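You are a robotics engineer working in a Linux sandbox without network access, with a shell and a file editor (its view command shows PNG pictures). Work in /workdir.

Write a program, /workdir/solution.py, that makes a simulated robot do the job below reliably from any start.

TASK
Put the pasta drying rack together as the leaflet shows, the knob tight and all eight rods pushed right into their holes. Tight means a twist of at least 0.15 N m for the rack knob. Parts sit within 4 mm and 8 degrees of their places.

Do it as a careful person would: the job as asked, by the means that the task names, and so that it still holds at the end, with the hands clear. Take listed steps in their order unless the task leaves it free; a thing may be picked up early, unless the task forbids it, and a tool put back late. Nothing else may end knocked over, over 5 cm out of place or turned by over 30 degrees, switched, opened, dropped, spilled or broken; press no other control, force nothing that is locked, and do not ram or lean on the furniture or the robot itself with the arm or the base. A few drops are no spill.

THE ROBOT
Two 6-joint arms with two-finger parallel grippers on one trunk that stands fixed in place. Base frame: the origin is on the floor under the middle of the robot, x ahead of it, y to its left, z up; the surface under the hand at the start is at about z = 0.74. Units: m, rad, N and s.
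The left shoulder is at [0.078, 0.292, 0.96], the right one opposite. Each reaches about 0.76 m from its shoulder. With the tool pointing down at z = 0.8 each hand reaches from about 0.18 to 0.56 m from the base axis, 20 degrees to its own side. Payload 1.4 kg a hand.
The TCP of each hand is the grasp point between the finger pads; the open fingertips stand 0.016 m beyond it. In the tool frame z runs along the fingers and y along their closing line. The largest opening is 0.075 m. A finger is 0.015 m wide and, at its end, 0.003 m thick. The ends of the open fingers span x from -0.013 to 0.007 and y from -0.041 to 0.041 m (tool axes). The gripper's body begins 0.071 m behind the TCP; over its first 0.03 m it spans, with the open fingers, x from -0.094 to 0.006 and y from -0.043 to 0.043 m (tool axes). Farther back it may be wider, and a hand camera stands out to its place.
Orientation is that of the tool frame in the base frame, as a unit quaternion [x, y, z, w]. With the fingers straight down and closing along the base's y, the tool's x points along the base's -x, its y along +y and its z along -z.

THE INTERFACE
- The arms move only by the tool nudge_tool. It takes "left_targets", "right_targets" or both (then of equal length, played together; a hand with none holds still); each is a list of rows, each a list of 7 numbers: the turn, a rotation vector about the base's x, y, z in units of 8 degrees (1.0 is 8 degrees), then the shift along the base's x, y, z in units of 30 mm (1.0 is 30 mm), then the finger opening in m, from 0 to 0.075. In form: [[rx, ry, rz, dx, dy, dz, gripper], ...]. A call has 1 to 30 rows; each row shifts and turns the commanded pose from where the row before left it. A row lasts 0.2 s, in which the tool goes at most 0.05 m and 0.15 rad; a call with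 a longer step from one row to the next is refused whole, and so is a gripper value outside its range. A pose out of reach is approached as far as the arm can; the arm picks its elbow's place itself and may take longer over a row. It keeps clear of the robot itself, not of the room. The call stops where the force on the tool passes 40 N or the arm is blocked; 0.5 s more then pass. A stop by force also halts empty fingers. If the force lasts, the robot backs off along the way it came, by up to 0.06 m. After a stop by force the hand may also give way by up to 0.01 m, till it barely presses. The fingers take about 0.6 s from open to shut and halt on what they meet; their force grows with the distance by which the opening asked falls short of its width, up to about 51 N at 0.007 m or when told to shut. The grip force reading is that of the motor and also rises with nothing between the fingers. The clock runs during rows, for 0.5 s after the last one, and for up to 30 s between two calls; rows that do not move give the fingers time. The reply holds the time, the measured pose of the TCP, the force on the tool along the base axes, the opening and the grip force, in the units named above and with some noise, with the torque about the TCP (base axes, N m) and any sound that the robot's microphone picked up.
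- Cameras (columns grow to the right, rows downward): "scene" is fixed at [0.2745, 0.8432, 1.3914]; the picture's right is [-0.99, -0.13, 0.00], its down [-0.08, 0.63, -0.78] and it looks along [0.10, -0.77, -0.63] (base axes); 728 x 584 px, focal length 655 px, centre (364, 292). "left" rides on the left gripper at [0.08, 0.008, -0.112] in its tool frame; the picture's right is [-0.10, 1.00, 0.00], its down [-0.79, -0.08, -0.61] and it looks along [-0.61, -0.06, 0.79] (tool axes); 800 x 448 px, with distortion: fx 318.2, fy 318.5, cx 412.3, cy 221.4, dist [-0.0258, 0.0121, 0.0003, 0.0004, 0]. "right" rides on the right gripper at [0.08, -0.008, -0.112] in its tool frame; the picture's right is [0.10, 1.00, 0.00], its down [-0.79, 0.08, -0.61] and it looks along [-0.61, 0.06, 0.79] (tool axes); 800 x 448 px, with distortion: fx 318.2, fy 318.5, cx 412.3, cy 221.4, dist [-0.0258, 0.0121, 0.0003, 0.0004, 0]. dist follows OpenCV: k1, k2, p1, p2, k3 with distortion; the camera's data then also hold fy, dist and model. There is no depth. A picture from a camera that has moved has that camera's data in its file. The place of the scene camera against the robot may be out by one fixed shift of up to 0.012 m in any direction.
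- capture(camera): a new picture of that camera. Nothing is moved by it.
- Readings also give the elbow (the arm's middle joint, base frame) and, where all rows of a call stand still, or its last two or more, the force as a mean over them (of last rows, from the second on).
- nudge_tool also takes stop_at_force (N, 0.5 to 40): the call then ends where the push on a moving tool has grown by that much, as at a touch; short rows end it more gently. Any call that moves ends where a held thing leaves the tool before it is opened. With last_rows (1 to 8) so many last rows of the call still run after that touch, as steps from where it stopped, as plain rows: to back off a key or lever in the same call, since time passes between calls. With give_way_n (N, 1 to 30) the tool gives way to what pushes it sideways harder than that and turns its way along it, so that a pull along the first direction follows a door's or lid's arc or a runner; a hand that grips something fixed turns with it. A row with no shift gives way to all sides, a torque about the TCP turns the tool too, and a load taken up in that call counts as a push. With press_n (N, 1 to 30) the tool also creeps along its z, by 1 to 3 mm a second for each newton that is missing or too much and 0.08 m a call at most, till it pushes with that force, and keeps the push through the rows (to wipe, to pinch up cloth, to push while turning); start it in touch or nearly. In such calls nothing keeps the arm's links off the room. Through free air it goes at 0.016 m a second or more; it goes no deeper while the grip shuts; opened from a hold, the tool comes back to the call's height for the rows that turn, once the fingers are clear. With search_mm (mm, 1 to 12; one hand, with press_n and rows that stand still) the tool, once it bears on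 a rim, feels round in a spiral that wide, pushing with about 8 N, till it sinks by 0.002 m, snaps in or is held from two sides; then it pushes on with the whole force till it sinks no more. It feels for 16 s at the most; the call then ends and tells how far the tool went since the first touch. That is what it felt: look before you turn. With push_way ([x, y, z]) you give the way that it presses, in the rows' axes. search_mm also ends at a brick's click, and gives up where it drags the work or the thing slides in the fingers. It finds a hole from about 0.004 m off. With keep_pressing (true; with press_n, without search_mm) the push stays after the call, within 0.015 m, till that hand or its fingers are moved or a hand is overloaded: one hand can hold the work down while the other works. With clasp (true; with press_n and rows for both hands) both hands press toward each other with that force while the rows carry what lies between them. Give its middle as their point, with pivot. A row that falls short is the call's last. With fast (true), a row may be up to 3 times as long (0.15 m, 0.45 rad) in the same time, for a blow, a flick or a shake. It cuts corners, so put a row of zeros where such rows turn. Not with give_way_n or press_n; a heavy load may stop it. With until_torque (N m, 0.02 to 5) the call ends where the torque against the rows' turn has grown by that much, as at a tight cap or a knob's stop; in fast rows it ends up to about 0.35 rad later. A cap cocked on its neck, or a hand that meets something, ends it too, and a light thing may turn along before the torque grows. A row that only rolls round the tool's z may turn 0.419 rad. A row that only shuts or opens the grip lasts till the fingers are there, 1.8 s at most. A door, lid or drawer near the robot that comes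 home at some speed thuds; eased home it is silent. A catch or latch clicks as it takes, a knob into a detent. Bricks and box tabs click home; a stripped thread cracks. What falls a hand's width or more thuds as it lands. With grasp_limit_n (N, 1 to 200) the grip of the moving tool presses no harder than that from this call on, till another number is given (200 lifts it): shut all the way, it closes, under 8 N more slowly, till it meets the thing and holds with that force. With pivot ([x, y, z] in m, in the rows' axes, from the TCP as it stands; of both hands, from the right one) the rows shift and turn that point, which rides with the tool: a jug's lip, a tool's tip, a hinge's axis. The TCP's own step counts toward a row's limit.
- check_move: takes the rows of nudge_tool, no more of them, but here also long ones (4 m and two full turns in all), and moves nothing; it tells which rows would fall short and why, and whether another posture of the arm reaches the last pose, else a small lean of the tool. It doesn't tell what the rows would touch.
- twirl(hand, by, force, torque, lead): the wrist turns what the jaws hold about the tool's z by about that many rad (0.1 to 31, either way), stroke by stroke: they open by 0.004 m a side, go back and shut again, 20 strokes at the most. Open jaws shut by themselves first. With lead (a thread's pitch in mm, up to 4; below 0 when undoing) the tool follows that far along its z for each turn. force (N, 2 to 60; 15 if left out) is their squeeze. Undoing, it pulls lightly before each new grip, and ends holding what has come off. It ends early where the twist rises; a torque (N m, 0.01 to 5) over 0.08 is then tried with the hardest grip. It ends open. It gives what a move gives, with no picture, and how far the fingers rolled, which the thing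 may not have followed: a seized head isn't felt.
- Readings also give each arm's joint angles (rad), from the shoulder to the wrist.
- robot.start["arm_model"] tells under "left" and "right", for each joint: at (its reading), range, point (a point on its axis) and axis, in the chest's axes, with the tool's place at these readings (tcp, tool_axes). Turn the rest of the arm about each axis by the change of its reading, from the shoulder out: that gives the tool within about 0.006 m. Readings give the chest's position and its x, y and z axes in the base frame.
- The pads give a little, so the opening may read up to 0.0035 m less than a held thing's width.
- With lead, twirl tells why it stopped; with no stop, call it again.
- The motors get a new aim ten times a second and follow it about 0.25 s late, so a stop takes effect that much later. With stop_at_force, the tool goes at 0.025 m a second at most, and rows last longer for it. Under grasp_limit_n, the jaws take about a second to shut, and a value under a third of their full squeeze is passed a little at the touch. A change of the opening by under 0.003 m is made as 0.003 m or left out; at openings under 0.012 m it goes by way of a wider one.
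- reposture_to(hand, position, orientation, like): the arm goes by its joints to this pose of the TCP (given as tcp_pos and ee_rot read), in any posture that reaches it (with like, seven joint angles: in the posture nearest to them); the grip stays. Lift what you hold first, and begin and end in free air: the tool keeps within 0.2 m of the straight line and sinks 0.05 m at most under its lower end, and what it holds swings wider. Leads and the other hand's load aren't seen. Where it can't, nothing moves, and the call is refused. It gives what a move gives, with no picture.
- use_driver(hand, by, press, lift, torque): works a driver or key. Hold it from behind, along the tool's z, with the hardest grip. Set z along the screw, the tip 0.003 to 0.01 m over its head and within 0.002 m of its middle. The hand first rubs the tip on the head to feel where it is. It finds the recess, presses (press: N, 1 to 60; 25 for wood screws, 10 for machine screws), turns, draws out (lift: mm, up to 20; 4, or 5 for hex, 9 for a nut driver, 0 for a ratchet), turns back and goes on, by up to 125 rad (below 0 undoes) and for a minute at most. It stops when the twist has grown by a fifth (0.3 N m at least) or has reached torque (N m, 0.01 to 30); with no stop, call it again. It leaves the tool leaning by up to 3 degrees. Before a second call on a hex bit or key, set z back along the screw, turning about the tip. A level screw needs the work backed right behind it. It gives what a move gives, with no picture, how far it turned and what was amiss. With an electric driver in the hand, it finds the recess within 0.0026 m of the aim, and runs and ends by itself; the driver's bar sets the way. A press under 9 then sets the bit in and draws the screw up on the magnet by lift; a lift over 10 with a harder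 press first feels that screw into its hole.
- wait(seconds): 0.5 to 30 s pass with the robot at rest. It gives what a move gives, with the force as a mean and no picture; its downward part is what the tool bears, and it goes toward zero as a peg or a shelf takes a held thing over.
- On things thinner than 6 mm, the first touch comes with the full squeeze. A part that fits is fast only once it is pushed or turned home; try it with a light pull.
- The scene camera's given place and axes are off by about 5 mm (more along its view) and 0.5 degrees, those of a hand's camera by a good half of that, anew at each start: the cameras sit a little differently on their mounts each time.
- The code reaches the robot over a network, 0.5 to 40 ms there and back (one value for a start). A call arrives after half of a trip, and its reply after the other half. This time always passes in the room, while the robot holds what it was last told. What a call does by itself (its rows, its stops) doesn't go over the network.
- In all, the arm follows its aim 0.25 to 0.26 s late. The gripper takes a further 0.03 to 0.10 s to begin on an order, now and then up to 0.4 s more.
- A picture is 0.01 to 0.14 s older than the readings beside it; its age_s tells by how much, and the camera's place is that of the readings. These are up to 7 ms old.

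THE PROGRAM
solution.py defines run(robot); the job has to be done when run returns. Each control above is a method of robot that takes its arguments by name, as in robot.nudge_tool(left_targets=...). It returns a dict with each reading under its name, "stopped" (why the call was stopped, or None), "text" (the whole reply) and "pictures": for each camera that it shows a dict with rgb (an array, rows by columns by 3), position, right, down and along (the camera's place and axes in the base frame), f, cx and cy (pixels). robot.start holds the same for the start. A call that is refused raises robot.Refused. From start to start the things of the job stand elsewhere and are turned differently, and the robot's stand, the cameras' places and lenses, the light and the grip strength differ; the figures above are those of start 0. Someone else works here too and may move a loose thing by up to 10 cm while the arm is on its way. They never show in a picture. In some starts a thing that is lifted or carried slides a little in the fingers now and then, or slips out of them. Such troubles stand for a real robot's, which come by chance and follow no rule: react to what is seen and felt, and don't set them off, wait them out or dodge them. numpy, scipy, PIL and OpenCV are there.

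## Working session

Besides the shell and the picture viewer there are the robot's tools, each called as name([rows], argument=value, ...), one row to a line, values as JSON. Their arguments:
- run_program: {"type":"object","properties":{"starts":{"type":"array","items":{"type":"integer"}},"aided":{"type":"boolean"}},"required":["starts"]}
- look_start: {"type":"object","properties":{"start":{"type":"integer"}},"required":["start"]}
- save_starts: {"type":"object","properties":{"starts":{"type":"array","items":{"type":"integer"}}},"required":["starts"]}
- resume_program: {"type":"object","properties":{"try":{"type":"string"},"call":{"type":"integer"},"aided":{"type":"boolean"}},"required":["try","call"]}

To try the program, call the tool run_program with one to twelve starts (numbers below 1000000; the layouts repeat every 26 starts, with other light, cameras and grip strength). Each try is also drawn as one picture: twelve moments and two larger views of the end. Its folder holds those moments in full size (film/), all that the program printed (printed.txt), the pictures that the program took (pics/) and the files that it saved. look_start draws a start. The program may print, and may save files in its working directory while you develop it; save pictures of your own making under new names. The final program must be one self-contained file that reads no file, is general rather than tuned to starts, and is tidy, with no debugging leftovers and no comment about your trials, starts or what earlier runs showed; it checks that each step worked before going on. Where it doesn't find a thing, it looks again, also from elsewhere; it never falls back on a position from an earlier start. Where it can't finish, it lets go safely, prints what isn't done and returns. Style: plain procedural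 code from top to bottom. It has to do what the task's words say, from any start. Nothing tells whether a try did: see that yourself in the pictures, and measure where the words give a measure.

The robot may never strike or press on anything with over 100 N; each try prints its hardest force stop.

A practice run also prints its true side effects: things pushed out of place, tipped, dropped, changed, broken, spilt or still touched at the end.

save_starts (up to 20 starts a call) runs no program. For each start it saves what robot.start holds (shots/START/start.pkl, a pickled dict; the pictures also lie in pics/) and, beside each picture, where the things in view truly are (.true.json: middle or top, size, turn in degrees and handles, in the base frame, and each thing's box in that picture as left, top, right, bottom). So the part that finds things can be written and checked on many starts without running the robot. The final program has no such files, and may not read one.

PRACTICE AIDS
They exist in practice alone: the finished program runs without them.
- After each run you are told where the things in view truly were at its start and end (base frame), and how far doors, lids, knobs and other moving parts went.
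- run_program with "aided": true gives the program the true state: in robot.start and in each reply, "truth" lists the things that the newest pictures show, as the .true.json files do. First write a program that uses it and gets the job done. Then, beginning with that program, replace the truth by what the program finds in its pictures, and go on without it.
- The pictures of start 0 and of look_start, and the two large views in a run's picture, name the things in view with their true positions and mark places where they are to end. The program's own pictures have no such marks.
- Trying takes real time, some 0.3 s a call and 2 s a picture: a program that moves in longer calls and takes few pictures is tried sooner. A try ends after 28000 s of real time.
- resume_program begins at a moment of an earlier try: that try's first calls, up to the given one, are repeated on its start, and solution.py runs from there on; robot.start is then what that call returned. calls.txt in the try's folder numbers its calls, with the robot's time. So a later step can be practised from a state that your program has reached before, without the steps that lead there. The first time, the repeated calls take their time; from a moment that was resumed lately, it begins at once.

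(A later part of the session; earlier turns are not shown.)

```bash
cd /workdir; cat src/head.py src/kin.py src/shapes.py
```

```text
"""Puts the pasta drying rack together as its leaflet shows."""

from functools import lru_cache
from itertools import product

import cv2
import numpy as np
from scipy.linalg import block_diag, eigh
from scipy.spatial import ConvexHull
from scipy.spatial.distance import cdist
from scipy.spatial.transform import Rotation

# ---------------------------------------------------------------- geometry

UP = np.array([0.0, 0.0, 1.0])
SIDE = {"left": 1.0, "right": -1.0}
OTHER = {"left": "right", "right": "left"}


def unit(v):
    v = np.asarray(v, float)
    return v / max(np.linalg.norm(v), 1e-12)


def cross(a, b):
    return a[..., [1, 2, 0]] * b[..., [2, 0, 1]] - a[..., [2, 0, 1]] * b[..., [1, 2, 0]]


def turn(vec):
    return cv2.Rodrigues(np.asarray(vec, float))[0]


def turn_vector(R):
    return Rotation.from_matrix(R[:3, :3]).as_rotvec()


def rx(a):
    c, s = np.cos(a), np.sin(a)
    return np.array([[1, 0, 0], [0, c, -s], [0, s, c]])


def ry(a):
    c, s = np.cos(a), np.sin(a)
    return np.array([[c, 0, s], [0, 1, 0], [-s, 0, c]])


def rz(a):
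    c, s = np.cos(a), np.sin(a)
    return np.array([[c, -s, 0], [s, c, 0], [0, 0, 1]])


def pose(p=(0, 0, 0), R=None):
    T = np.eye(4)
    T[:3, 3] = p
    if R is not None:
        T[:3, :3] = R
    return T


def inv(T):
    return pose(-T[:3, :3].T @ T[:3, 3], T[:3, :3].T)


def apply(T, points):
    return np.asarray(points, float) @ T[:3, :3].T + T[:3, 3]


def shifted(T, d):
    return pose(T[:3, 3] + d, T[:3, :3])


def displaced(T, step):
    """A pose shifted and turned about its own origin, along the base's axes."""
    return pose(T[:3, 3] + step[:3], turn(step[3:]) @ T[:3, :3])


def step_between(A, B):
    return np.concatenate([B[:3, 3] - A[:3, 3], turn_vector(B[:3, :3] @ A[:3, :3].T)])


def wrap(a, period=2 * np.pi):
    return (a + period / 2) % period - period / 2


def tool_axes(heading, lean, roll=0.0):
    """Fingers leaning from straight down towards the heading, closing level."""
    return rz(heading) @ ry(-lean) @ np.diag([-1.0, 1.0, -1.0]) @ rz(roll)


# ---------------------------------------------------------------- the arms

LOW = np.array([-2.583, -1.535, 0.035, -1.535, 0.035, -2.059])
HIGH = np.array([3.019, 2.059, 3.054, 1.535, 3.106, 2.059])
UPPER_ARM, FOREARM, WRIST, HAND, HAND_OFFSET = 0.264, np.array([0.245, 0.06]), 0.074, 0.1663, 0.044
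STRAIGHT = np.arctan2(FOREARM[1], FOREARM[0])
FLANGE = np.array([[0.0, 0, 1], [0, 1, 0], [-1, 0, 0]])


def arm_base(hand):
    return np.array([0.06, 0.3 * SIDE[hand], 0.96])


def chain(hand, q):
    """Points and axes of the six joints, and the tool's pose."""
    s = SIDE[hand]
    R = rz(-s * q[0])
    points, axes = [arm_base(hand)], [-s * UP]
    points.append(points[0] + 0.02 * R[:, 0])
    axes += [R[:, 1]] * 3
    R = R @ ry(q[1])
    points.append(points[1] + UPPER_ARM * R[:, 2])
    R = R @ ry(q[2] - np.pi / 2)
    points.append(points[2] + FOREARM[0] * R[:, 0] + FOREARM[1] * R[:, 2])
    R = R @ ry(q[3])
    points.append(points[3] + WRIST * R[:, 0])
    axes.append(s * R[:, 2])
    R = R @ rz(s * (q[4] - np.pi / 2))
    points.append(points[4])
    axes.append(-s * R[:, 0])
    R = R @ rx(-s * q[5]) @ FLANGE
    return np.array(points), np.array(axes), pose(points[4] + HAND * R[:, 2] + HAND_OFFSET * R[:, 0], R)


def forward(hand, q):
    return chain(hand, q)[2]


def jacobian(hand, q, point=(0, 0, 0)):
    """How a point that rides with the tool, and the tool's turn, follow the joints."""
    points, axes, T = chain(hand, q)
    return np.vstack([cross(axes, apply(T, point) - points).T, axes.T])


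def solve_arm(hand, T):
    """Joint angles for a tool pose and the room (rad) left to the nearest limit; below 0: out of reach."""
    s = SIDE[hand]
    w = T[:3, 3] - HAND * T[:3, 2] - HAND_OFFSET * T[:3, 0] - arm_base(hand)
    bearing = np.arctan2(w[1], w[0])
    M = rz(-bearing) @ T[:3, :3] @ FLANGE.T
    pitch = np.arctan2(-M[2, 0], M[0, 0])
    yaw = np.arcsin(np.clip(M[1, 0], -1, 1))
    roll = np.arctan2(-M[1, 2], M[1, 1])
    r = np.hypot(w[0], w[1]) - 0.02 - WRIST * np.cos(pitch)
    z = w[2] + WRIST * np.sin(pitch)
    fore = np.linalg.norm(FOREARM)
    c = (r * r + z * z - UPPER_ARM ** 2 - fore ** 2) / (2 * UPPER_ARM * fore)
    bend = np.arccos(np.clip(c, -1, 1))
    shoulder = np.arctan2(r, z) - np.arctan2(fore * np.sin(bend), UPPER_ARM + fore * np.cos(bend))
    elbow = bend + STRAIGHT
    q = np.array([-s * bearing, shoulder, elbow, wrap(pitch - shoulder - elbow + np.pi / 2), np.pi / 2 + s * yaw, -s * roll])
    return q, min((q - LOW).min(), (HIGH - q).min(), 3 * (1 - c))


# ---------------------------------------------------------------- shapes of the parts

TABLE = 0.74
HUB_HALF, ROD_HALF = 0.0293, 0.07
POST_SHOULDER, POST_COLLAR, POST_NECK, POST_HEAD, POST_END = -0.1073, 0.0417, 0.0985, 0.1227, 0.135


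def solid(corners):
    """The half-spaces of a convex body, repeated to a fixed count."""
    planes = ConvexHull(np.array(corners, float)).equations
    return np.resize(planes[np.unique(planes.round(5) + 0.0, axis=0, return_index=True)[1]], (10, 4))


def ring(half, z, angle=0.0, count=4):
    a = angle + (np.arange(count) + 0.5) * 2 * np.pi / count
    r = half / np.cos(np.pi / count)
    return np.column_stack([r * np.cos(a), r * np.sin(a), np.full(count, z)])


def new_shape(colour, boxes):
    return {"colour": colour, "boxes": np.array(boxes, float), "edges": [], "solids": [], "lathe": []}


def add_edge(shape, a, b, normal_1, normal_2):
    a, b = np.array(a, float), np.array(b, float)
    count = max(1, int(np.linalg.norm(b - a) / 0.0035))
    for i in range(count):
        shape["edges"].append(np.concatenate([a + (b - a) * (i + 1) / (count + 1), unit(b - a), unit(normal_1), unit(normal_2)]))


def add_rim(shape, corners, face, bevel=0.0, hole=False):
    """The edges round a flat face, or round a hole in it."""
    for a, b in zip(corners, np.roll(corners, -1, 0)):
        add_edge(shape, a, b, face, face if hole else unit((a + b) / 2 - corners.mean(0)) + bevel * face)


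def add_block(shape, half, bottom, top, angle=0.0, ends=(True, True)):
    low, high = ring(half, bottom, angle), ring(half, top, angle)
    shape["solids"].append(solid(np.vstack([low, high])))
    for i in range(4):
        R = rz(angle + i * np.pi / 2)
        add_edge(shape, low[i], high[i], R[:, 0], R[:, 1])
    if ends[0]:
        add_rim(shape, low, -UP)
    if ends[1]:
        add_rim(shape, high, UP)


def add_lathe(shape, profile):
    """A turned surface, from (radius, height) pairs that run upwards."""
    for (r0, z0), (r1, z1) in zip(profile, profile[1:]):
        count = max(1, int(np.hypot(r1 - r0, z1 - z0) / 0.003))
        for f in (np.arange(count) + 0.5) / count:
            shape["lathe"].append([r0 + f * (r1 - r0), z0 + f * (z1 - z0), *unit([z1 - z0, r0 - r1])])


def finished(shape):
    shape["edges"] = np.reshape(shape["edges"], (-1, 12))
    shape["lathe"] = np.reshape(shape["lathe"], (-1, 4))
    shape["solids"] = np.array(shape["solids"])
    balls = []
    for box in shape["boxes"]:
        radius = box[3:].min()
        spans = [np.linspace(radius - h, h - radius, int(np.ceil(h / radius * 1.2 - 0.3))) for h in box[3:]]
        balls += [[box[0] + x, box[1] + y, box[2] + z, radius] for x in spans[0] for y in spans[1] for z in spans[2]]
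    shape["balls"] = np.array(balls)
    return shape


def hub_shape(colour, bore):
    shape = new_shape(colour, [[0, 0, 0, HUB_HALF, HUB_HALF, 0.012]])
    add_block(shape, HUB_HALF, -0.012, 0.012)
    add_rim(shape, ring(bore, 0.012), UP, hole=True)
    for k in range(4):
        R = rz(k * np.pi / 2) @ ry(np.pi / 2)
        add_rim(shape, ring(0.0062, HUB_HALF, count=12) @ R.T, R[:, 2], hole=True)
    return finished(shape)


def spacer_shape():
    shape = new_shape("white", [[0, 0, 0, 0.014, 0.014, 0.017]])
    add_block(shape, 0.014, -0.017, 0.017)
    add_rim(shape, ring(0.0086, 0.017), UP, hole=True)
    return finished(shape)


def knob_shape():
    shape = new_shape("brown", [[0, 0, 0, 0.016, 0.016, 0.016]])
    add_lathe(shape, [(0.0138, -0.016), (0.0138, -0.002)])
    add_lathe(shape, [(0.016 * np.cos(a), 0.005 + 0.011 * np.sin(a)) for a in np.linspace(-0.3, 1.5, 12)])
    add_rim(shape, ring(0.0138, -0.016, count=24), -UP)
    shape["solids"].append(solid(np.vstack([ring(0.0125, -0.016, count=8), ring(0.0125, 0.009, count=8)])))
    return finished(shape)


def bar_shape(notch_up):
    shape = new_shape("wood", [[0, 0, 0, 0.12, 0.02, 0.014]])
    w, h, n, c = 0.02, 0.014, 0.0203, 0.002
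    arm = [(0.07, h), (0.12, -0.002), (0.12, -h)]
    half = [(n, 0), (n, h - c), (n + c, h)] + arm if notch_up else arm + [(n + c, -h), (n, c - h), (n, 0)]
    profile = np.array(half + [(-x, z) for x, z in half[::-1]])
    ahead = np.roll(profile, -1, 0)
    normals = [unit([a[1] - b[1], 0, b[0] - a[0]]) for a, b in zip(profile, ahead)]
    for i, (a, b) in enumerate(zip(profile, ahead)):
        for s in (-1, 1):
            add_edge(shape, (a[0], s * w, a[1]), (b[0], s * w, b[1]), normals[i], (0, s, 0))
        if abs(a[0]) != 0.07:
            add_edge(shape, (a[0], -w, a[1]), (a[0], w, a[1]), normals[i], normals[i - 1])
    far = -h if notch_up else h
    for s in (-1, 1):
        shape["solids"].append(solid([(s * x, y, z) for x, z in half + [(n, far)] for y in (-w, w)]))
    shape["solids"].append(solid([(x, y, z) for x in (-n - c, n + c) for y in (-w, w) for z in (0, far)]))
    add_rim(shape, ring(0.0083, 0 if notch_up else h), UP, hole=True)
    return finished(shape)


def post_shape():
    shape = new_shape("wood", [[0, 0, -0.0328, 0.013, 0.013, 0.0745], [0, 0, 0, 0.008, 0.008, POST_END]])
    add_block(shape, 0.008, 0.002 - POST_END, POST_SHOULDER, ends=(True, False))
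    add_rim(shape, ring(0.006, -POST_END), -UP, bevel=1.0)
    add_block(shape, 0.013, POST_SHOULDER, POST_COLLAR)
    add_block(shape, 0.008, POST_COLLAR, POST_NECK, ends=(False, True))
    add_block(shape, 0.0055, POST_NECK, POST_HEAD, np.pi / 4, ends=(False, True))
    return finished(shape)


def rod_shape():
    """A rod along its own z."""
    shape = new_shape("wood", [[0, 0, 0, 0.005, 0.005, ROD_HALF]])
    r, c = 0.005, 0.0016
    add_lathe(shape, [(r, c - ROD_HALF), (r, ROD_HALF - c)])
    for s in (-1, 1):
        add_rim(shape, ring(r - c, s * ROD_HALF, count=10), s * UP, bevel=1.0)
        corners = ring(r, s * (ROD_HALF - c), count=10)
        for a, b in zip(corners, np.roll(corners, 1, 0)):
            out = unit((a + b) * [1, 1, 0])
            add_edge(shape, a, b, out, out + s * UP)
    shape["solids"].append(solid(np.vstack([ring(0.0043, c - ROD_HALF, count=8), ring(0.0043, ROD_HALF - c, count=8)])))
    return finished(shape)


@lru_cache(maxsize=None)
def gripper_solids(width):
    """What the fingers and the gripper's body can hide, in the tool frame."""
    finger = [(-0.007, 0, 0.016), (0.006, 0, 0.016), (-0.007, 0.003, 0.016), (0.006, 0.003, 0.016),
              (0.007, 0, -0.068), (-0.074, 0, -0.068), (0.007, 0.03, -0.068), (-0.074, 0.03, -0.068)]
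    bodies = [solid([(x, s * (width / 2 + y), z) for x, y, z in finger]) for s in (-1, 1)]
    return np.array(bodies + [solid([(x, y, z) for x in (-0.096, 0.007) for y in (-0.046, 0.046) for z in (-0.062, -0.105)])])


LOWER, UPPER, POST, RED, SPACER, GREEN, KNOB = ("lower foot bar", "upper foot bar", "rack post", "red hub",
                                                "white spacer", "green hub", "rack knob")
RODS = ["drying rod %d" % (i + 1) for i in range(8)]
SHAPES = {LOWER: bar_shape(True), UPPER: bar_shape(False), POST: post_shape(), RED: hub_shape("red", 0.0083),
          SPACER: spacer_shape(), GREEN: hub_shape("green", 0.0059), KNOB: knob_shape(), **dict.fromkeys(RODS, rod_shape())}
```

```bash
cd /workdir; cat src/vision.py src/belief.py
```

```text
# ---------------------------------------------------------------- pictures

def project(pic, X):
    """Pixels of points given in the camera's frame."""
    k1, k2, p1, p2, k3 = pic.get("dist", np.zeros(5))
    z = np.maximum(X[..., 2], 0.01)
    x, y = X[..., 0] / z, X[..., 1] / z
    r2 = np.minimum(x * x + y * y, 4.0)
    k = 1 + r2 * (k1 + r2 * (k2 + r2 * k3))
    return np.stack([pic["cx"] + pic["f"] * (x * k + 2 * p1 * x * y + p2 * (r2 + 2 * x * x)),
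                     pic["cy"] + pic.get("fy", pic["f"]) * (y * k + p1 * (r2 + 2 * y * y) + 2 * p2 * x * y)], -1)


def stated_pose(pic):
    u, _, v = np.linalg.svd(np.array([pic["right"], pic["down"], pic["along"]]).T)
    return pose(pic["position"], u @ v)


def in_frame(pic, P, uv, border=5):
    h, w = pic["rgb"].shape[:2]
    return (P[..., 2] > 0.03) & (uv[..., 0] > border) & (uv[..., 0] < w - 1 - border) & (uv[..., 1] > border) & (uv[..., 1] < h - 1 - border)


def lookup(image, uv):
    return cv2.remap(image, uv.astype(np.float32), None, cv2.INTER_LINEAR, borderMode=cv2.BORDER_REPLICATE)


def ramp(x, zero, one):
    return np.clip((x - zero) / (one - zero), 0, 1)


def tints(rgb):
    """Per pixel: red against blue, green against both, and lightness, all as logarithms."""
    L = np.log(cv2.GaussianBlur(rgb.astype(np.float32), (0, 0), 0.8) + 4)
    return np.dstack([L[..., 0] - L[..., 2], L[..., 1] - (L[..., 0] + L[..., 2]) / 2, L.mean(2)])


def colour_maps(tint):
    """How much each pixel looks like each material, from its tint relative to the table's."""
    u, v, light = tint[..., 0], tint[..., 1], tint[..., 2]
    warm = ramp(u, 0.25, 0.45) * ramp(v, -0.22, -0.12) * ramp(v, 0.3, 0.2)
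    maps = {"red": ramp(v, -0.15, -0.3) * ramp(u, 0.4, 0.6),
            "green": ramp(v, 0.18, 0.35) * ramp(u, 0.5, 0.3),
            "wood": warm * ramp(v, -0.01, 0.035) * ramp(light, -1.1, -0.6),
            "brown": warm * ramp(v, 0.06, 0.02) * ramp(light, 0.2, -0.2),
            "white": ramp(u, 0.04, 0.12) * ramp(u, 0.48, 0.38) * ramp(np.abs(v), 0.12, 0.06) * ramp(light, -0.5, -0.2),
            "table": ramp(np.abs(u), 0.14, 0.07) * ramp(np.abs(v), 0.1, 0.05) * ramp(np.abs(light), 0.9, 0.6)}
    return {name: m.astype(np.float32) for name, m in maps.items()}


def outline(shape, eye):
    """The edge samples that face an eye in the shape's frame: point, tangent, way out, and whether on the silhouette."""
    E = shape["edges"]
    sight = eye - E[:, :3]
    sight /= np.linalg.norm(sight, axis=1, keepdims=True)
    facing = np.column_stack([(sight * E[:, 6:9]).sum(1), (sight * E[:, 9:12]).sum(1)])
    keep = facing.max(1) > 0.12
    X, tangent, out, rim = E[keep, :3], E[keep, 3:6], (E[:, 6:9] + E[:, 9:12])[keep], facing[keep].min(1) < 0.06
    r, z, nr, nz = shape["lathe"].T
    c = (r + nz / nr * (z - eye[2])) / (np.hypot(eye[0], eye[1]) + 1e-9)
    ok = np.abs(c) < 0.95
    for s in (-1, 1) if ok.any() else ():
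        a = np.arctan2(eye[1], eye[0]) + s * np.arccos(c[ok])
        P = np.column_stack([r[ok] * np.cos(a), r[ok] * np.sin(a), z[ok]])
        normal = np.column_stack([nr[ok] * np.cos(a), nr[ok] * np.sin(a), nz[ok]])
        along = np.cross(normal, eye - P)
        X, out, rim = np.vstack([X, P]), np.vstack([out, normal]), np.concatenate([rim, np.ones(len(P), bool)])
        tangent = np.vstack([tangent, along / np.linalg.norm(along, axis=1, keepdims=True)])
    return X, tangent, out, rim


def behind_solids(P, solids, grow):
    """Which points are hidden by convex bodies, all in the camera's frame."""
    slope = solids[:, :, :3] @ P.T
    t = (grow - solids[:, :, 3:]) / np.where(np.abs(slope) < 1e-9, 1e-9, slope)
    enter = np.where(slope <= -1e-9, t, 0).max(1)
    leave = np.where(slope > -1e-9, t, 1).min(1)
    return (np.maximum(enter, 0) < np.minimum(leave, 1)).any(0)


def behind_balls(P, balls):
    reach = np.linalg.norm(P, axis=1) + 1e-9
    along = balls[:, :3] @ P.T / reach
    aside = (balls[:, :3] ** 2).sum(1)[:, None] - along ** 2
    return ((aside < balls[:, 3:] ** 2) & (along > 0.01) & (along < reach)).any(0)


def edge_samples(pic, shape, T, solids, balls):
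    """The visible edge samples of a shape whose pose in the camera's frame is T."""
    X, tangent, out, rim = outline(shape, inv(T)[:3, 3])
    P = apply(T, X)
    uv = project(pic, P)
    along = project(pic, P + 1e-3 * tangent @ T[:3, :3].T) - uv
    size = np.linalg.norm(along, axis=1) + 1e-9
    keep = in_frame(pic, P, uv) & (size * P[:, 2] > 2e-4 * pic["f"])
    keep[keep] = ~behind_solids(P[keep], shape["solids"] @ inv(T), -2e-4)
    keep[keep] = ~(behind_solids(P[keep], solids, 0.001) | behind_balls(P[keep], balls))
    normal = np.column_stack([along[:, 1], -along[:, 0]]) / size[:, None]
    outward = ((project(pic, P + 1e-3 * out @ T[:3, :3].T) - uv) * normal).sum(1)
    normal[outward < 0] *= -1
    return {"X": X[keep], "uv": uv[keep], "normal": normal[keep], "rim": rim[keep], "weight": np.minimum(1, 0.7 * size[keep])}


def find_edges(pic, colour, S, reach):
    """Adds to each sample the four likeliest edges along its normal: their offsets and merits."""
    count = len(S["uv"])
    k = np.arange(-reach - 4, reach + 4.1, 0.5)
    along = np.column_stack([-S["normal"][:, 1], S["normal"][:, 0]])
    at = S["uv"][:, None, None] + k[:, None] * S["normal"][:, None, None] + np.arange(-2, 3)[:, None, None] * along[:, None, None]
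    at = at.reshape(count * 5, len(k), 2).astype(np.float32)
    profile = cv2.remap(pic["smooth"], at, None, cv2.INTER_CUBIC, borderMode=cv2.BORDER_REPLICATE).reshape(count, 5, -1, 3).mean(1)
    likeness = lookup(pic["maps"][colour], at).reshape(count, 5, -1).mean(1)
    slope = np.pad(np.linalg.norm(profile[:, 2:] - profile[:, :-2], axis=2), ((0, 0), (1, 1)))
    mid, before, after = slope[:, 8:-8], slope[:, 7:-9], slope[:, 9:-7]
    inside, outside = np.maximum(likeness[:, 3:-13], likeness[:, 5:-11]), likeness[:, 14:-2]
    as_rim = (0.05 + 0.95 * inside) * (1 - 0.5 * outside)
    as_crease = 0.05 + 0.55 * np.minimum(1, 2 * np.minimum(inside, outside) + 0.5 * np.maximum(inside, outside))
    merit = ((mid > before) & (mid >= after)) * mid ** 2 / (mid ** 2 + 25) * np.where(S["rim"][:, None], as_rim, as_crease)
    offset = k[8:-8] + 0.25 * (after - before) / np.maximum(2 * mid - before - after, 1e-6) + 0.15 * S["rim"][:, None]
    best = np.argsort(-merit, 1)[:, :4]
    S["offset"], S["merit"] = np.take_along_axis(offset, best, 1), np.take_along_axis(merit, best, 1)


def edge_rows(pic, S, T):
    """How far each sample lies along its normal under the pose T, and how that changes with a twist of the shape."""
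    P = apply(T, S["X"])
    uv = project(pic, P)
    g = np.column_stack([((project(pic, P + 1e-5 * T[:3, i]) - uv) * S["normal"]).sum(1) for i in range(3)]) / 1e-5
    return ((uv - S["uv"]) * S["normal"]).sum(1), np.hstack([g, np.cross(S["X"], g)])


def match_edges(S, now, spread):
    """For each sample, the way to its edge and the trust in that."""
    gap = S["offset"] - now[:, None]
    w = S["merit"] * np.exp(-0.5 * (gap / np.reshape(spread, (-1, 1))) ** 2)
    total = w.sum(1)
    return (w * gap).sum(1) / np.maximum(total, 1e-9), np.minimum(total, 1) * total / (total + 0.05)


# ---------------------------------------------------------------- what is known: one Kalman filter for arms, cameras and parts

STIFFNESS = np.array([80.0, 80.0, 80.0, 10.0, 10.0, 10.0])
OFFSET, FLEX, PLAY, BACKLASH, SLACK, TRIM, STAND, MOUNT = (slice(0, 6), slice(6, 12), slice(12, 18), slice(18, 24),
                                                           slice(24, 30), slice(30, 33), slice(33, 39), slice(39, 45))
SLACK_SIZE = np.array([0.8, 0.5, 0.5, 1.1, 1.1, 1.1]) * 1e-3
ARM_ERRORS = 1e-3 * np.concatenate([np.zeros(6), [0, 0.8, 0.5, 7, 7, 0], [0, 0, 0, 1, 2, 0], [-2.5, -0.4, -0.1, -0.1, -0.6, -0.5], np.zeros(21)])
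ARM_DOUBT = 1e-3 * np.concatenate([[15, 15, 15, 55, 50, 50], [0.5, 0.7, 1, 5, 6, 3], [0, 0, 0, 1.5, 1.5, 1], [1.2, 0.4, 0.3, 0.5, 0.5, 0.5],
                                   1e3 * SLACK_SIZE, [5, 5, 5], [2.5, 2.5, 2.5, 12, 12, 5], [2.5, 2.5, 4.5, 6, 6, 6]])
NAMES = ["scene"] + list(SHAPES)
SLOT = {hand: slice(45 * i, 45 * i + 45) for i, hand in enumerate(SIDE)}
SLOT.update({name: slice(90 + 6 * i, 96 + 6 * i) for i, name in enumerate(NAMES)})
SIZE = 90 + 6 * len(NAMES)

ARMS = {}
THINGS = {}
WORLD = {}


def moved(T, twist):
    return T @ pose(twist[:3], turn(twist[3:]))


def skew(v):
    return np.array([[0, -v[2], v[1]], [v[2], 0, -v[0]], [-v[1], v[0], 0]])


def adjoint(T):
    A = np.zeros((6, 6))
    A[:3, :3] = A[3:, 3:] = T[:3, :3]
    A[:3, 3:] = skew(T[:3, 3]) @ T[:3, :3]
    return A


def arm_doubt(hand):
    """The covariance of an arm's error figures; its trim about cancels what the others do to the fingertips over the table."""
    T = pose([0.38, 0.2 * SIDE[hand], 0.85], tool_axes(-0.3 * SIDE[hand], 0))
    A = np.eye(45)
    A[TRIM, OFFSET] = -jacobian(hand, solve_arm(hand, T)[0])[:3]
    A[TRIM, STAND][:, 3:] = skew(T[:3, 3] - arm_base(hand))
    return A @ np.diag(ARM_DOUBT ** 2) @ A.T


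def error_terms(hand, q):
    """The matrix that turns an arm's error figures into the difference between true and read joint angles.

    The trim is a fixed shift of the TCP that the joints make up, which takes much of them where the elbow is nearly straight."""
    points, axes, T = chain(hand, q)
    centres = np.array([points[1], points[1:3].mean(0), points[2:4].mean(0), 0.3 * points[3] + 0.7 * points[4],
                        points[4] + 0.03 * T[:3, 2], points[4] + 0.09 * T[:3, 2]])
    weights = np.triu(np.tile(9.81 * np.array([0, 1.24, 0.85, 0.46, 0.35, 0.55]), (6, 1)))
    torque = cross(weights @ centres - weights.sum(1)[:, None] * points, axes)[:, 2] + ARMS[hand]["load"]
    J = np.vstack([cross(axes, T[:3, 3] - points).T, axes.T])
    terms = [np.diag(d) for d in (np.ones(6), torque - [0, 9, 4.2, 0, 0, 0], np.tanh(torque / 0.06), ARMS[hand]["way"], np.ones(6))]
    return np.hstack(terms + [np.linalg.solve(J.T @ J + 1e-4 * np.eye(6), J[:3].T)])


def true_joints(hand, q=None):
    q = ARMS[hand]["q"] if q is None else q
    return q + error_terms(hand, q) @ ARMS[hand]["errors"][:33]


def readings_for(hand, rows):
    """The joint readings for each row of true joint angles."""
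    found, gap = [], np.zeros(6)
    for true in rows:
        q = true - gap
        for _ in range(25):
            miss = true - true_joints(hand, q)
            q = np.maximum(q + miss, [-9, -9, STRAIGHT + 0.25, -9, -9, -9])
            if np.abs(miss).max() < 2e-4:
                break
        gap = true - q
        found.append(q)
    return np.array(found)


def stand_pose(hand):
    return moved(pose(arm_base(hand)), ARMS[hand]["errors"][STAND]) @ pose(-arm_base(hand))


def tool_state(hand):
    """The true pose of the tool, and its twist in the base frame for each figure of the filter."""
    q, stand = ARMS[hand]["q"], stand_pose(hand)
    terms = error_terms(hand, q)
    points, axes, T = chain(hand, q + terms @ ARMS[hand]["errors"][:33])
    J = np.zeros((6, SIZE))
    J[:, SLOT[hand]][:, :33] = adjoint(stand) @ np.vstack([cross(points, axes).T, axes.T]) @ terms
    J[:, SLOT[hand]][:, STAND] = adjoint(pose(arm_base(hand)))
    return stand @ T, J


def tool_pose(hand):
    return stand_pose(hand) @ forward(hand, true_joints(hand))


def joints_for(hand, T):
    """The true joint angles for a pose of the tool, and the room left to the limits of these and of their readings."""
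    true, room = solve_arm(hand, inv(stand_pose(hand)) @ T)
    if room < 0:
        return true, room
    inward = max(0.0, -ARMS[hand]["errors"][TRIM] @ rz(-SIDE[hand] * true[0])[:, 0]) / 0.129
    read_bend = max(0.3, 1.24 * np.sqrt(inward))
    spare = true[2] - STRAIGHT - read_bend - inward / read_bend
    room = min((true - LOW).min(), (HIGH - true).min())
    if room < 0.35 and spare > -0.04:
        q = 2 * true - true_joints(hand, true)
        room = min(room, (q - LOW).min(), (HIGH - q).min())
    return true, min(room, 0.04 + min(spare, 0.25 * spare))


def state(name):
    """The pose of a hand or a thing, and its twist in the base frame for each figure of the filter."""
    if name in SIDE:
        return tool_state(name)
    thing = THINGS[name]
    T, J = state(thing["parent"]) if thing["parent"] else (np.eye(4), np.zeros((6, SIZE)))
    T = T @ thing["T"]
    J[:, SLOT[name]] += adjoint(T)
    return T, J


def where(name):
    if name in SIDE:
        return tool_pose(name)
    parent = THINGS[name]["parent"]
    return where(parent) @ THINGS[name]["T"] if parent else THINGS[name]["T"].copy()


def mount_pose(hand):
    return moved(ARMS[hand]["mount"], ARMS[hand]["errors"][MOUNT])


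def camera_state(pic):
    if pic["camera"] == "scene":
        return state("scene")
    hand = pic["camera"]
    T, J = tool_state(hand)
    T = T @ mount_pose(hand)
    J[:, SLOT[hand]][:, MOUNT] += adjoint(T)
    return T, J


def carrier(name):
    """The hand that carries a thing, or None."""
    while name and name not in SIDE:
        name = THINGS[name]["parent"]
    return name


def loosen(name, doubt, frame=None):
    """Adds doubt about a thing's pose: three shifts and three turns in a frame, or about its middle along the base's axes."""
    T = where(name)
    A = adjoint(inv(T) @ (pose(T[:3, 3]) if frame is None else frame))
    WORLD["P"][SLOT[name], SLOT[name]] += A @ np.diag(np.square(doubt)) @ A.T


def put(name, T, doubt, parent=None):
    """Starts afresh on a thing, at the pose T in its parent's frame."""
    THINGS[name] = {"T": T.copy(), "parent": parent}
    WORLD["P"][SLOT[name], :] = WORLD["P"][:, SLOT[name]] = 0
    loosen(name, doubt)


def hand_over(name, parent):
    """From now on the thing moves with another parent; what is known about it is kept."""
    T, J = state(name)
    base, K = state(parent) if parent else (np.eye(4), 0)
    A, P = adjoint(inv(T)) @ (J - K), WORLD["P"]
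    rows = A @ P
    P[SLOT[name], :], P[:, SLOT[name]] = rows, rows.T
    P[SLOT[name], SLOT[name]] = rows @ A.T
    THINGS[name] = {"T": inv(base) @ T, "parent": parent}


def snapshot():
    return {hand: ARMS[hand]["errors"] for hand in SIDE}, {name: thing["T"] for name, thing in THINGS.items()}


def restore(saved, change=np.zeros(SIZE)):
    for hand, errors in saved[0].items():
        ARMS[hand]["errors"] = errors + change[SLOT[hand]]
    for name, T in saved[1].items():
        THINGS[name]["T"] = moved(T, change[SLOT[name]])


def note_joints(hand, q):
    """Takes in new joint readings; the part of the arm's error that follows no rule fades as the joints move."""
    arm, P = ARMS[hand], WORLD["P"]
    step = q - arm["q"]
    arm["way"] = np.clip(arm["way"] + step / 0.003, -1, 1)
    arm["q"] = q
    keep = np.exp(-np.abs(step).sum() / 1.2)
    index = np.arange(SIZE)[SLOT[hand]][SLACK]
    arm["errors"] = arm["errors"].copy()
    arm["errors"][SLACK] *= keep
    P[index, :] *= keep
    P[:, index] *= keep
    P[index, index] += (1 - keep ** 2) * SLACK_SIZE ** 2


def develop(pic, camera):
    """Adds the smoothed picture and its colour maps; colours are judged against the table's, as this camera sees it."""
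    pic = dict(pic, camera=camera)
    tint = tints(pic["rgb"])
    C = camera_state(pic)[0]
    grid = np.array([(x, y, TABLE) for x in np.arange(0.38, 0.64, 0.01) for y in np.arange(-0.5, 0.5, 0.01)])
    P = apply(inv(C), grid)
    uv = project(pic, P)
    seen = in_frame(pic, P, uv)
    solids, balls = screens(pic, C, [])
    seen[seen] = ~(behind_solids(P[seen], solids, 0.004) | behind_balls(P[seen], balls))
    if seen.sum() > 150:
        values = lookup(tint, uv[seen][None])[0]
        values = values[values[:, 0] < np.percentile(values[:, 0], 30) + 0.05]
        WORLD["table tint"].setdefault(camera, []).append(np.median(values, 0))
    known = WORLD["table tint"].get(camera, [np.array([-0.2, 0.0, 4.5])])
    pic["smooth"] = cv2.GaussianBlur(pic["rgb"].astype(np.float32), (0, 0), 0.6)
    pic["maps"] = colour_maps(tint - np.median(known, 0))
    return pic


def screens(pic, C, names):
    """The convex bodies and balls, in the camera's frame, that can hide things: the robot and the named parts."""
    solids, balls = [TRUNK_SOLID[None] @ C], []
    for hand in SIDE:
        solids.append(gripper_solids(round(ARMS[hand]["width"], 3)) @ inv(tool_pose(hand)) @ C)
        if hand != pic["camera"]:
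            centres, radii = arm_balls(hand, [true_joints(hand)], 0.0)
            balls.append(np.column_stack([apply(inv(C), centres[0]), radii])[FINGER_BALLS:])
    solids += [SHAPES[name]["solids"] @ inv(where(name)) @ C for name in names]
    return np.vstack(solids), np.vstack(balls)


def view_of(pic, names):
    """The visible edge samples of the named things, as they are believed to lie."""
    C = camera_state(pic)[0]
    solids, balls = screens(pic, C, [])
    poses = {name: inv(C) @ where(name) for name in THINGS if name in SHAPES}
    bodies = {name: SHAPES[name]["solids"] @ inv(T) for name, T in poses.items()}
    found = {}
    for name in names:
        sight = unit(poses[name][:3, 3])
        near = [bodies[n] for n, T in poses.items() if n != name and np.linalg.norm(np.cross(T[:3, 3], sight)) < 0.28]
        S = edge_samples(pic, SHAPES[name], poses[name], np.vstack([solids] + near), balls)
        if S["weight"].sum() > 5:
            found[name] = S
    return found


def relative_state(pic, names):
    """The things' poses in the camera's frame, and their own twists for each figure of the filter."""
    C, K = camera_state(pic)
    states = [state(name) for name in names]
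    return [inv(C) @ T for T, _ in states], np.vstack([adjoint(inv(T)) @ (J - K) for T, J in states])


def picture_doubt(T):
    """What one picture cannot tell of a pose T in the camera's frame, however many edges it shows."""
    sight = T[:3, 3] @ T[:3, :3]
    return block_diag(np.eye(3) * (7e-4 * max(T[2, 3], 0.15)) ** 2 + np.outer(sight, sight) * 0.003 ** 2, np.eye(3) * 0.002 ** 2)


def fit_picture(pic, names):
    """Bends the belief until the named things' edges lie on the picture's.

    Returns how well each thing agrees (0 to 1) and the covariance that would follow."""
    saved, P = snapshot(), WORLD["P"]
    change, shrink = np.zeros(SIZE), 1.0
    names = list(view_of(pic, names))
    if not names:
        return {}, P
    count = len(names)
    poses, A = relative_state(pic, names)
    floor = block_diag(*[picture_doubt(T) for T in poses])
    first = A @ P @ A.T
    own = np.zeros(6 * count)
    for _ in range(9):
        views = view_of(pic, names)
        poses, A = relative_state(pic, names)
        prior = A @ P @ A.T + floor
        start = A @ change + own
        twist = own.copy()
        widest = 0.0
        for i, name in enumerate(names):
            if name in views:
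                S, k = views[name], slice(6 * i, 6 * i + 6)
                J = edge_rows(pic, S, poses[i])[1]
                S["spread"] = np.clip(shrink * np.minimum(1.5 * np.sqrt(np.abs(((J @ first[k, k]) * J).sum(1))) + 1, 24), 0.8, None)
                widest = max(widest, S["spread"].max())
                find_edges(pic, SHAPES[name]["colour"], S, int(2 * S["spread"].max() + 2))
        for _ in range(3):
            H, pull = np.zeros((6 * count, 6 * count)), np.zeros(6 * count)
            for i, name in enumerate(names):
                if name in views:
                    S, k = views[name], slice(6 * i, 6 * i + 6)
                    now, S["J"] = edge_rows(pic, S, moved(poses[i], twist[k]))
                    gap, S["trust"] = match_edges(S, now, S["spread"])
                    w = S["trust"] * S["weight"] / S["spread"] ** 2 * np.where(S["rim"], 1, np.minimum(1, 2 / S["spread"]))
                    H[k, k], pull[k] = S["J"].T @ (S["J"] * w[:, None]), S["J"].T @ (w * gap)
            gain = np.linalg.inv(np.eye(6 * count) + H @ prior)
            force = gain @ (pull + H @ (start + twist - own))
            twist = prior @ force - start + own
        change, own = P @ A.T @ force, floor @ force
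        restore(saved, change)
        if widest < 0.81:
            break
        shrink *= 0.6
    AP = A @ P
    after = P - AP.T @ gain @ H @ AP
    return {name: agreement(S) for name, S in views.items()}, (after + after.T) / 2


def agreement(S):
    """The share of a thing's edges that were found, with an eye on the direction in which the fewest were."""
    found = np.minimum(1, S["trust"] / np.where(S["rim"], 0.45, 0.3))
    weight = S["weight"] * np.where(S["rim"], 1, 0.5)
    n = S["normal"]
    spare = 1.5 * np.eye(2)
    least = eigh(n.T @ (n * (weight * found)[:, None]) + 0.7 * spare, n.T @ (n * weight[:, None]) + spare, eigvals_only=True)[0]
    return float(np.sqrt(max(least, 0) * (weight @ found) / weight.sum()))


def measure(pic, names, need=0.62):
    """Updates the belief from the things that the picture agrees with, and returns each one's agreement."""
    saved, scores = snapshot(), {}
    while names:
        now, P = fit_picture(pic, names)
        scores.update(now)
        names = [name for name in now if now[name] >= need]
        if len(names) == len(now):
            WORLD["P"] = P
            break
        restore(saved)
    return scores


def take_in(A, miss, doubt):
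    """Updates the belief from a plain measurement: A times the filter's figures lies off by miss."""
    P = WORLD["P"]
    gain = np.linalg.solve(A @ P @ A.T + np.diag(np.square(doubt)), A @ P).T
    restore(snapshot(), gain @ miss)
    P = P - gain @ A @ P
    WORLD["P"] = (P + P.T) / 2


def aim_camera(pic, names):
    """Turns a hand camera's believed pose until the named parts lie on patches of their colours."""
    C, J = camera_state(pic)
    A = adjoint(inv(C)) @ J
    spread, centre = A @ WORLD["P"] @ A.T, np.zeros(6)
    solids, balls = screens(pic, C, [])
    points = {}
    for name in names:
        P = apply(inv(C) @ where(name), SHAPES[name]["balls"][:, :3])
        P = P[in_frame(pic, P, project(pic, P), -30) & ~behind_solids(P, solids, 0.004) & ~behind_balls(P, balls)]
        if len(P):
            points[name] = P
    if len(points) < 2:
        return
    inverse, chance = np.linalg.inv(spread), np.random.default_rng(0)
    for blur, count in ((5, 4000), (3, 1500), (2, 1000), (1.5, 1000)):
        twists = chance.multivariate_normal(centre, spread, count)
        turns = Rotation.from_rotvec(twists[:, 3:]).as_matrix()
        soft = {colour: cv2.GaussianBlur(pic["maps"][colour], (0, 0), blur) for colour in {SHAPES[n]["colour"] for n in points}}
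        merit = -0.03 * ((twists @ inverse) * twists).sum(1)
        for name, P in points.items():
            P = (P - twists[:, None, :3]) @ turns
            uv = project(pic, P)
            merit += np.where(in_frame(pic, P, uv, 0), lookup(soft[SHAPES[name]["colour"]], uv), 0.3).mean(1)
        best = twists[np.argsort(-merit)[:30]]
        centre, spread = best[:8].mean(0), np.cov(best.T) + 0.05 * spread
    take_in(A[3:], centre[3:] + np.cross(unit(np.vstack(list(points.values())).mean(0)), centre[:3]) / 0.5, [0.012, 0.012, 0.03])


def doubt_between(name, other, point):
    """The covariance, in the base's axes, of where a point and the turn of one thing lie against another."""
    J = state(name)[1] - (state(other)[1] if other else 0)
    A = adjoint(pose(-np.asarray(point))) @ J
    return A @ WORLD["P"] @ A.T


# ---------------------------------------------------------------- the robot's body

TRUNK_BOXES = [(pose([0.05, 0, 0.83]), np.array([0.125, 0.44, 0.032])), (pose([-0.03, 0, 1.3]), np.array([0.04, 0.04, 0.5])),
               (pose([0.06, 0.3, 0.92]), np.array([0.05, 0.055, 0.08])), (pose([0.06, -0.3, 0.92]), np.array([0.05, 0.055, 0.08]))]
TRUNK_SOLID = solid([(x, y, z) for x in (-0.075, 0.18) for y in (-0.445, 0.445) for z in (0.79, 0.862)])
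FINGER = np.array([(-0.002, 0.002, 0.013, 0.003), (0.003, 0.002, 0.012, 0.003), (0.002, 0.003, 0.003, 0.004), (-0.01, 0.003, 0.002, 0.004),
                   (0.001, 0.005, -0.012, 0.006), (-0.018, 0.005, -0.012, 0.006), (-0.002, 0.009, -0.032, 0.01), (-0.028, 0.009, -0.032, 0.01),
                   (-0.007, 0.015, -0.057, 0.015), (-0.033, 0.015, -0.057, 0.015), (-0.058, 0.015, -0.06, 0.015)])
FINGER_BALLS = 2 * len(FINGER)
PALM = np.array([(x, y, -0.085, 0.019) for x in (-0.011, -0.044, -0.077) for y in (-0.027, 0, 0.027)]
                + [(-0.044, 0, -0.125, 0.036), (-0.044, 0, -0.166, 0.038), (0.0, 0, -0.125, 0.011), (0.02, 0, -0.122, 0.011),
                   (0.04, 0, -0.12, 0.011), (0.06, 0, -0.118, 0.011), (0.082, 0, -0.115, 0.023)])


def arm_balls(hand, Q, width, extra=np.zeros((0, 4))):
    """Balls that cover the arm, and extra ones in the tool frame, for each row of joint angles: centres and radii."""
    fingers = [FINGER * [1, s, 1, 1] + [0, s * width / 2, 0, 0] for s in (-1, 1)]
    local = np.vstack(fingers + [PALM, extra])
    centres = []
    for q in Q:
        points, axes, T = chain(hand, q)
        bulge = SIDE[hand] * axes[4]
        links = [points[4] + 0.055 * bulge, (points[3] + points[4]) / 2 + 0.04 * bulge, points[3]]
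        links += [points[2] + (points[3] - points[2]) * f for f in (0.8, 0.6, 0.4, 0.2, 0)]
        links += [points[1] + (points[2] - points[1]) * f for f in (0.8, 0.6, 0.4)]
        centres.append(np.vstack([apply(T, local[:, :3]), links]))
    radii = np.concatenate([local[:, 3], [0.038, 0.036, 0.042, 0.04, 0.042, 0.045, 0.055, 0.055, 0.048, 0.04, 0.038]])
    return apply(stand_pose(hand), centres), radii
```

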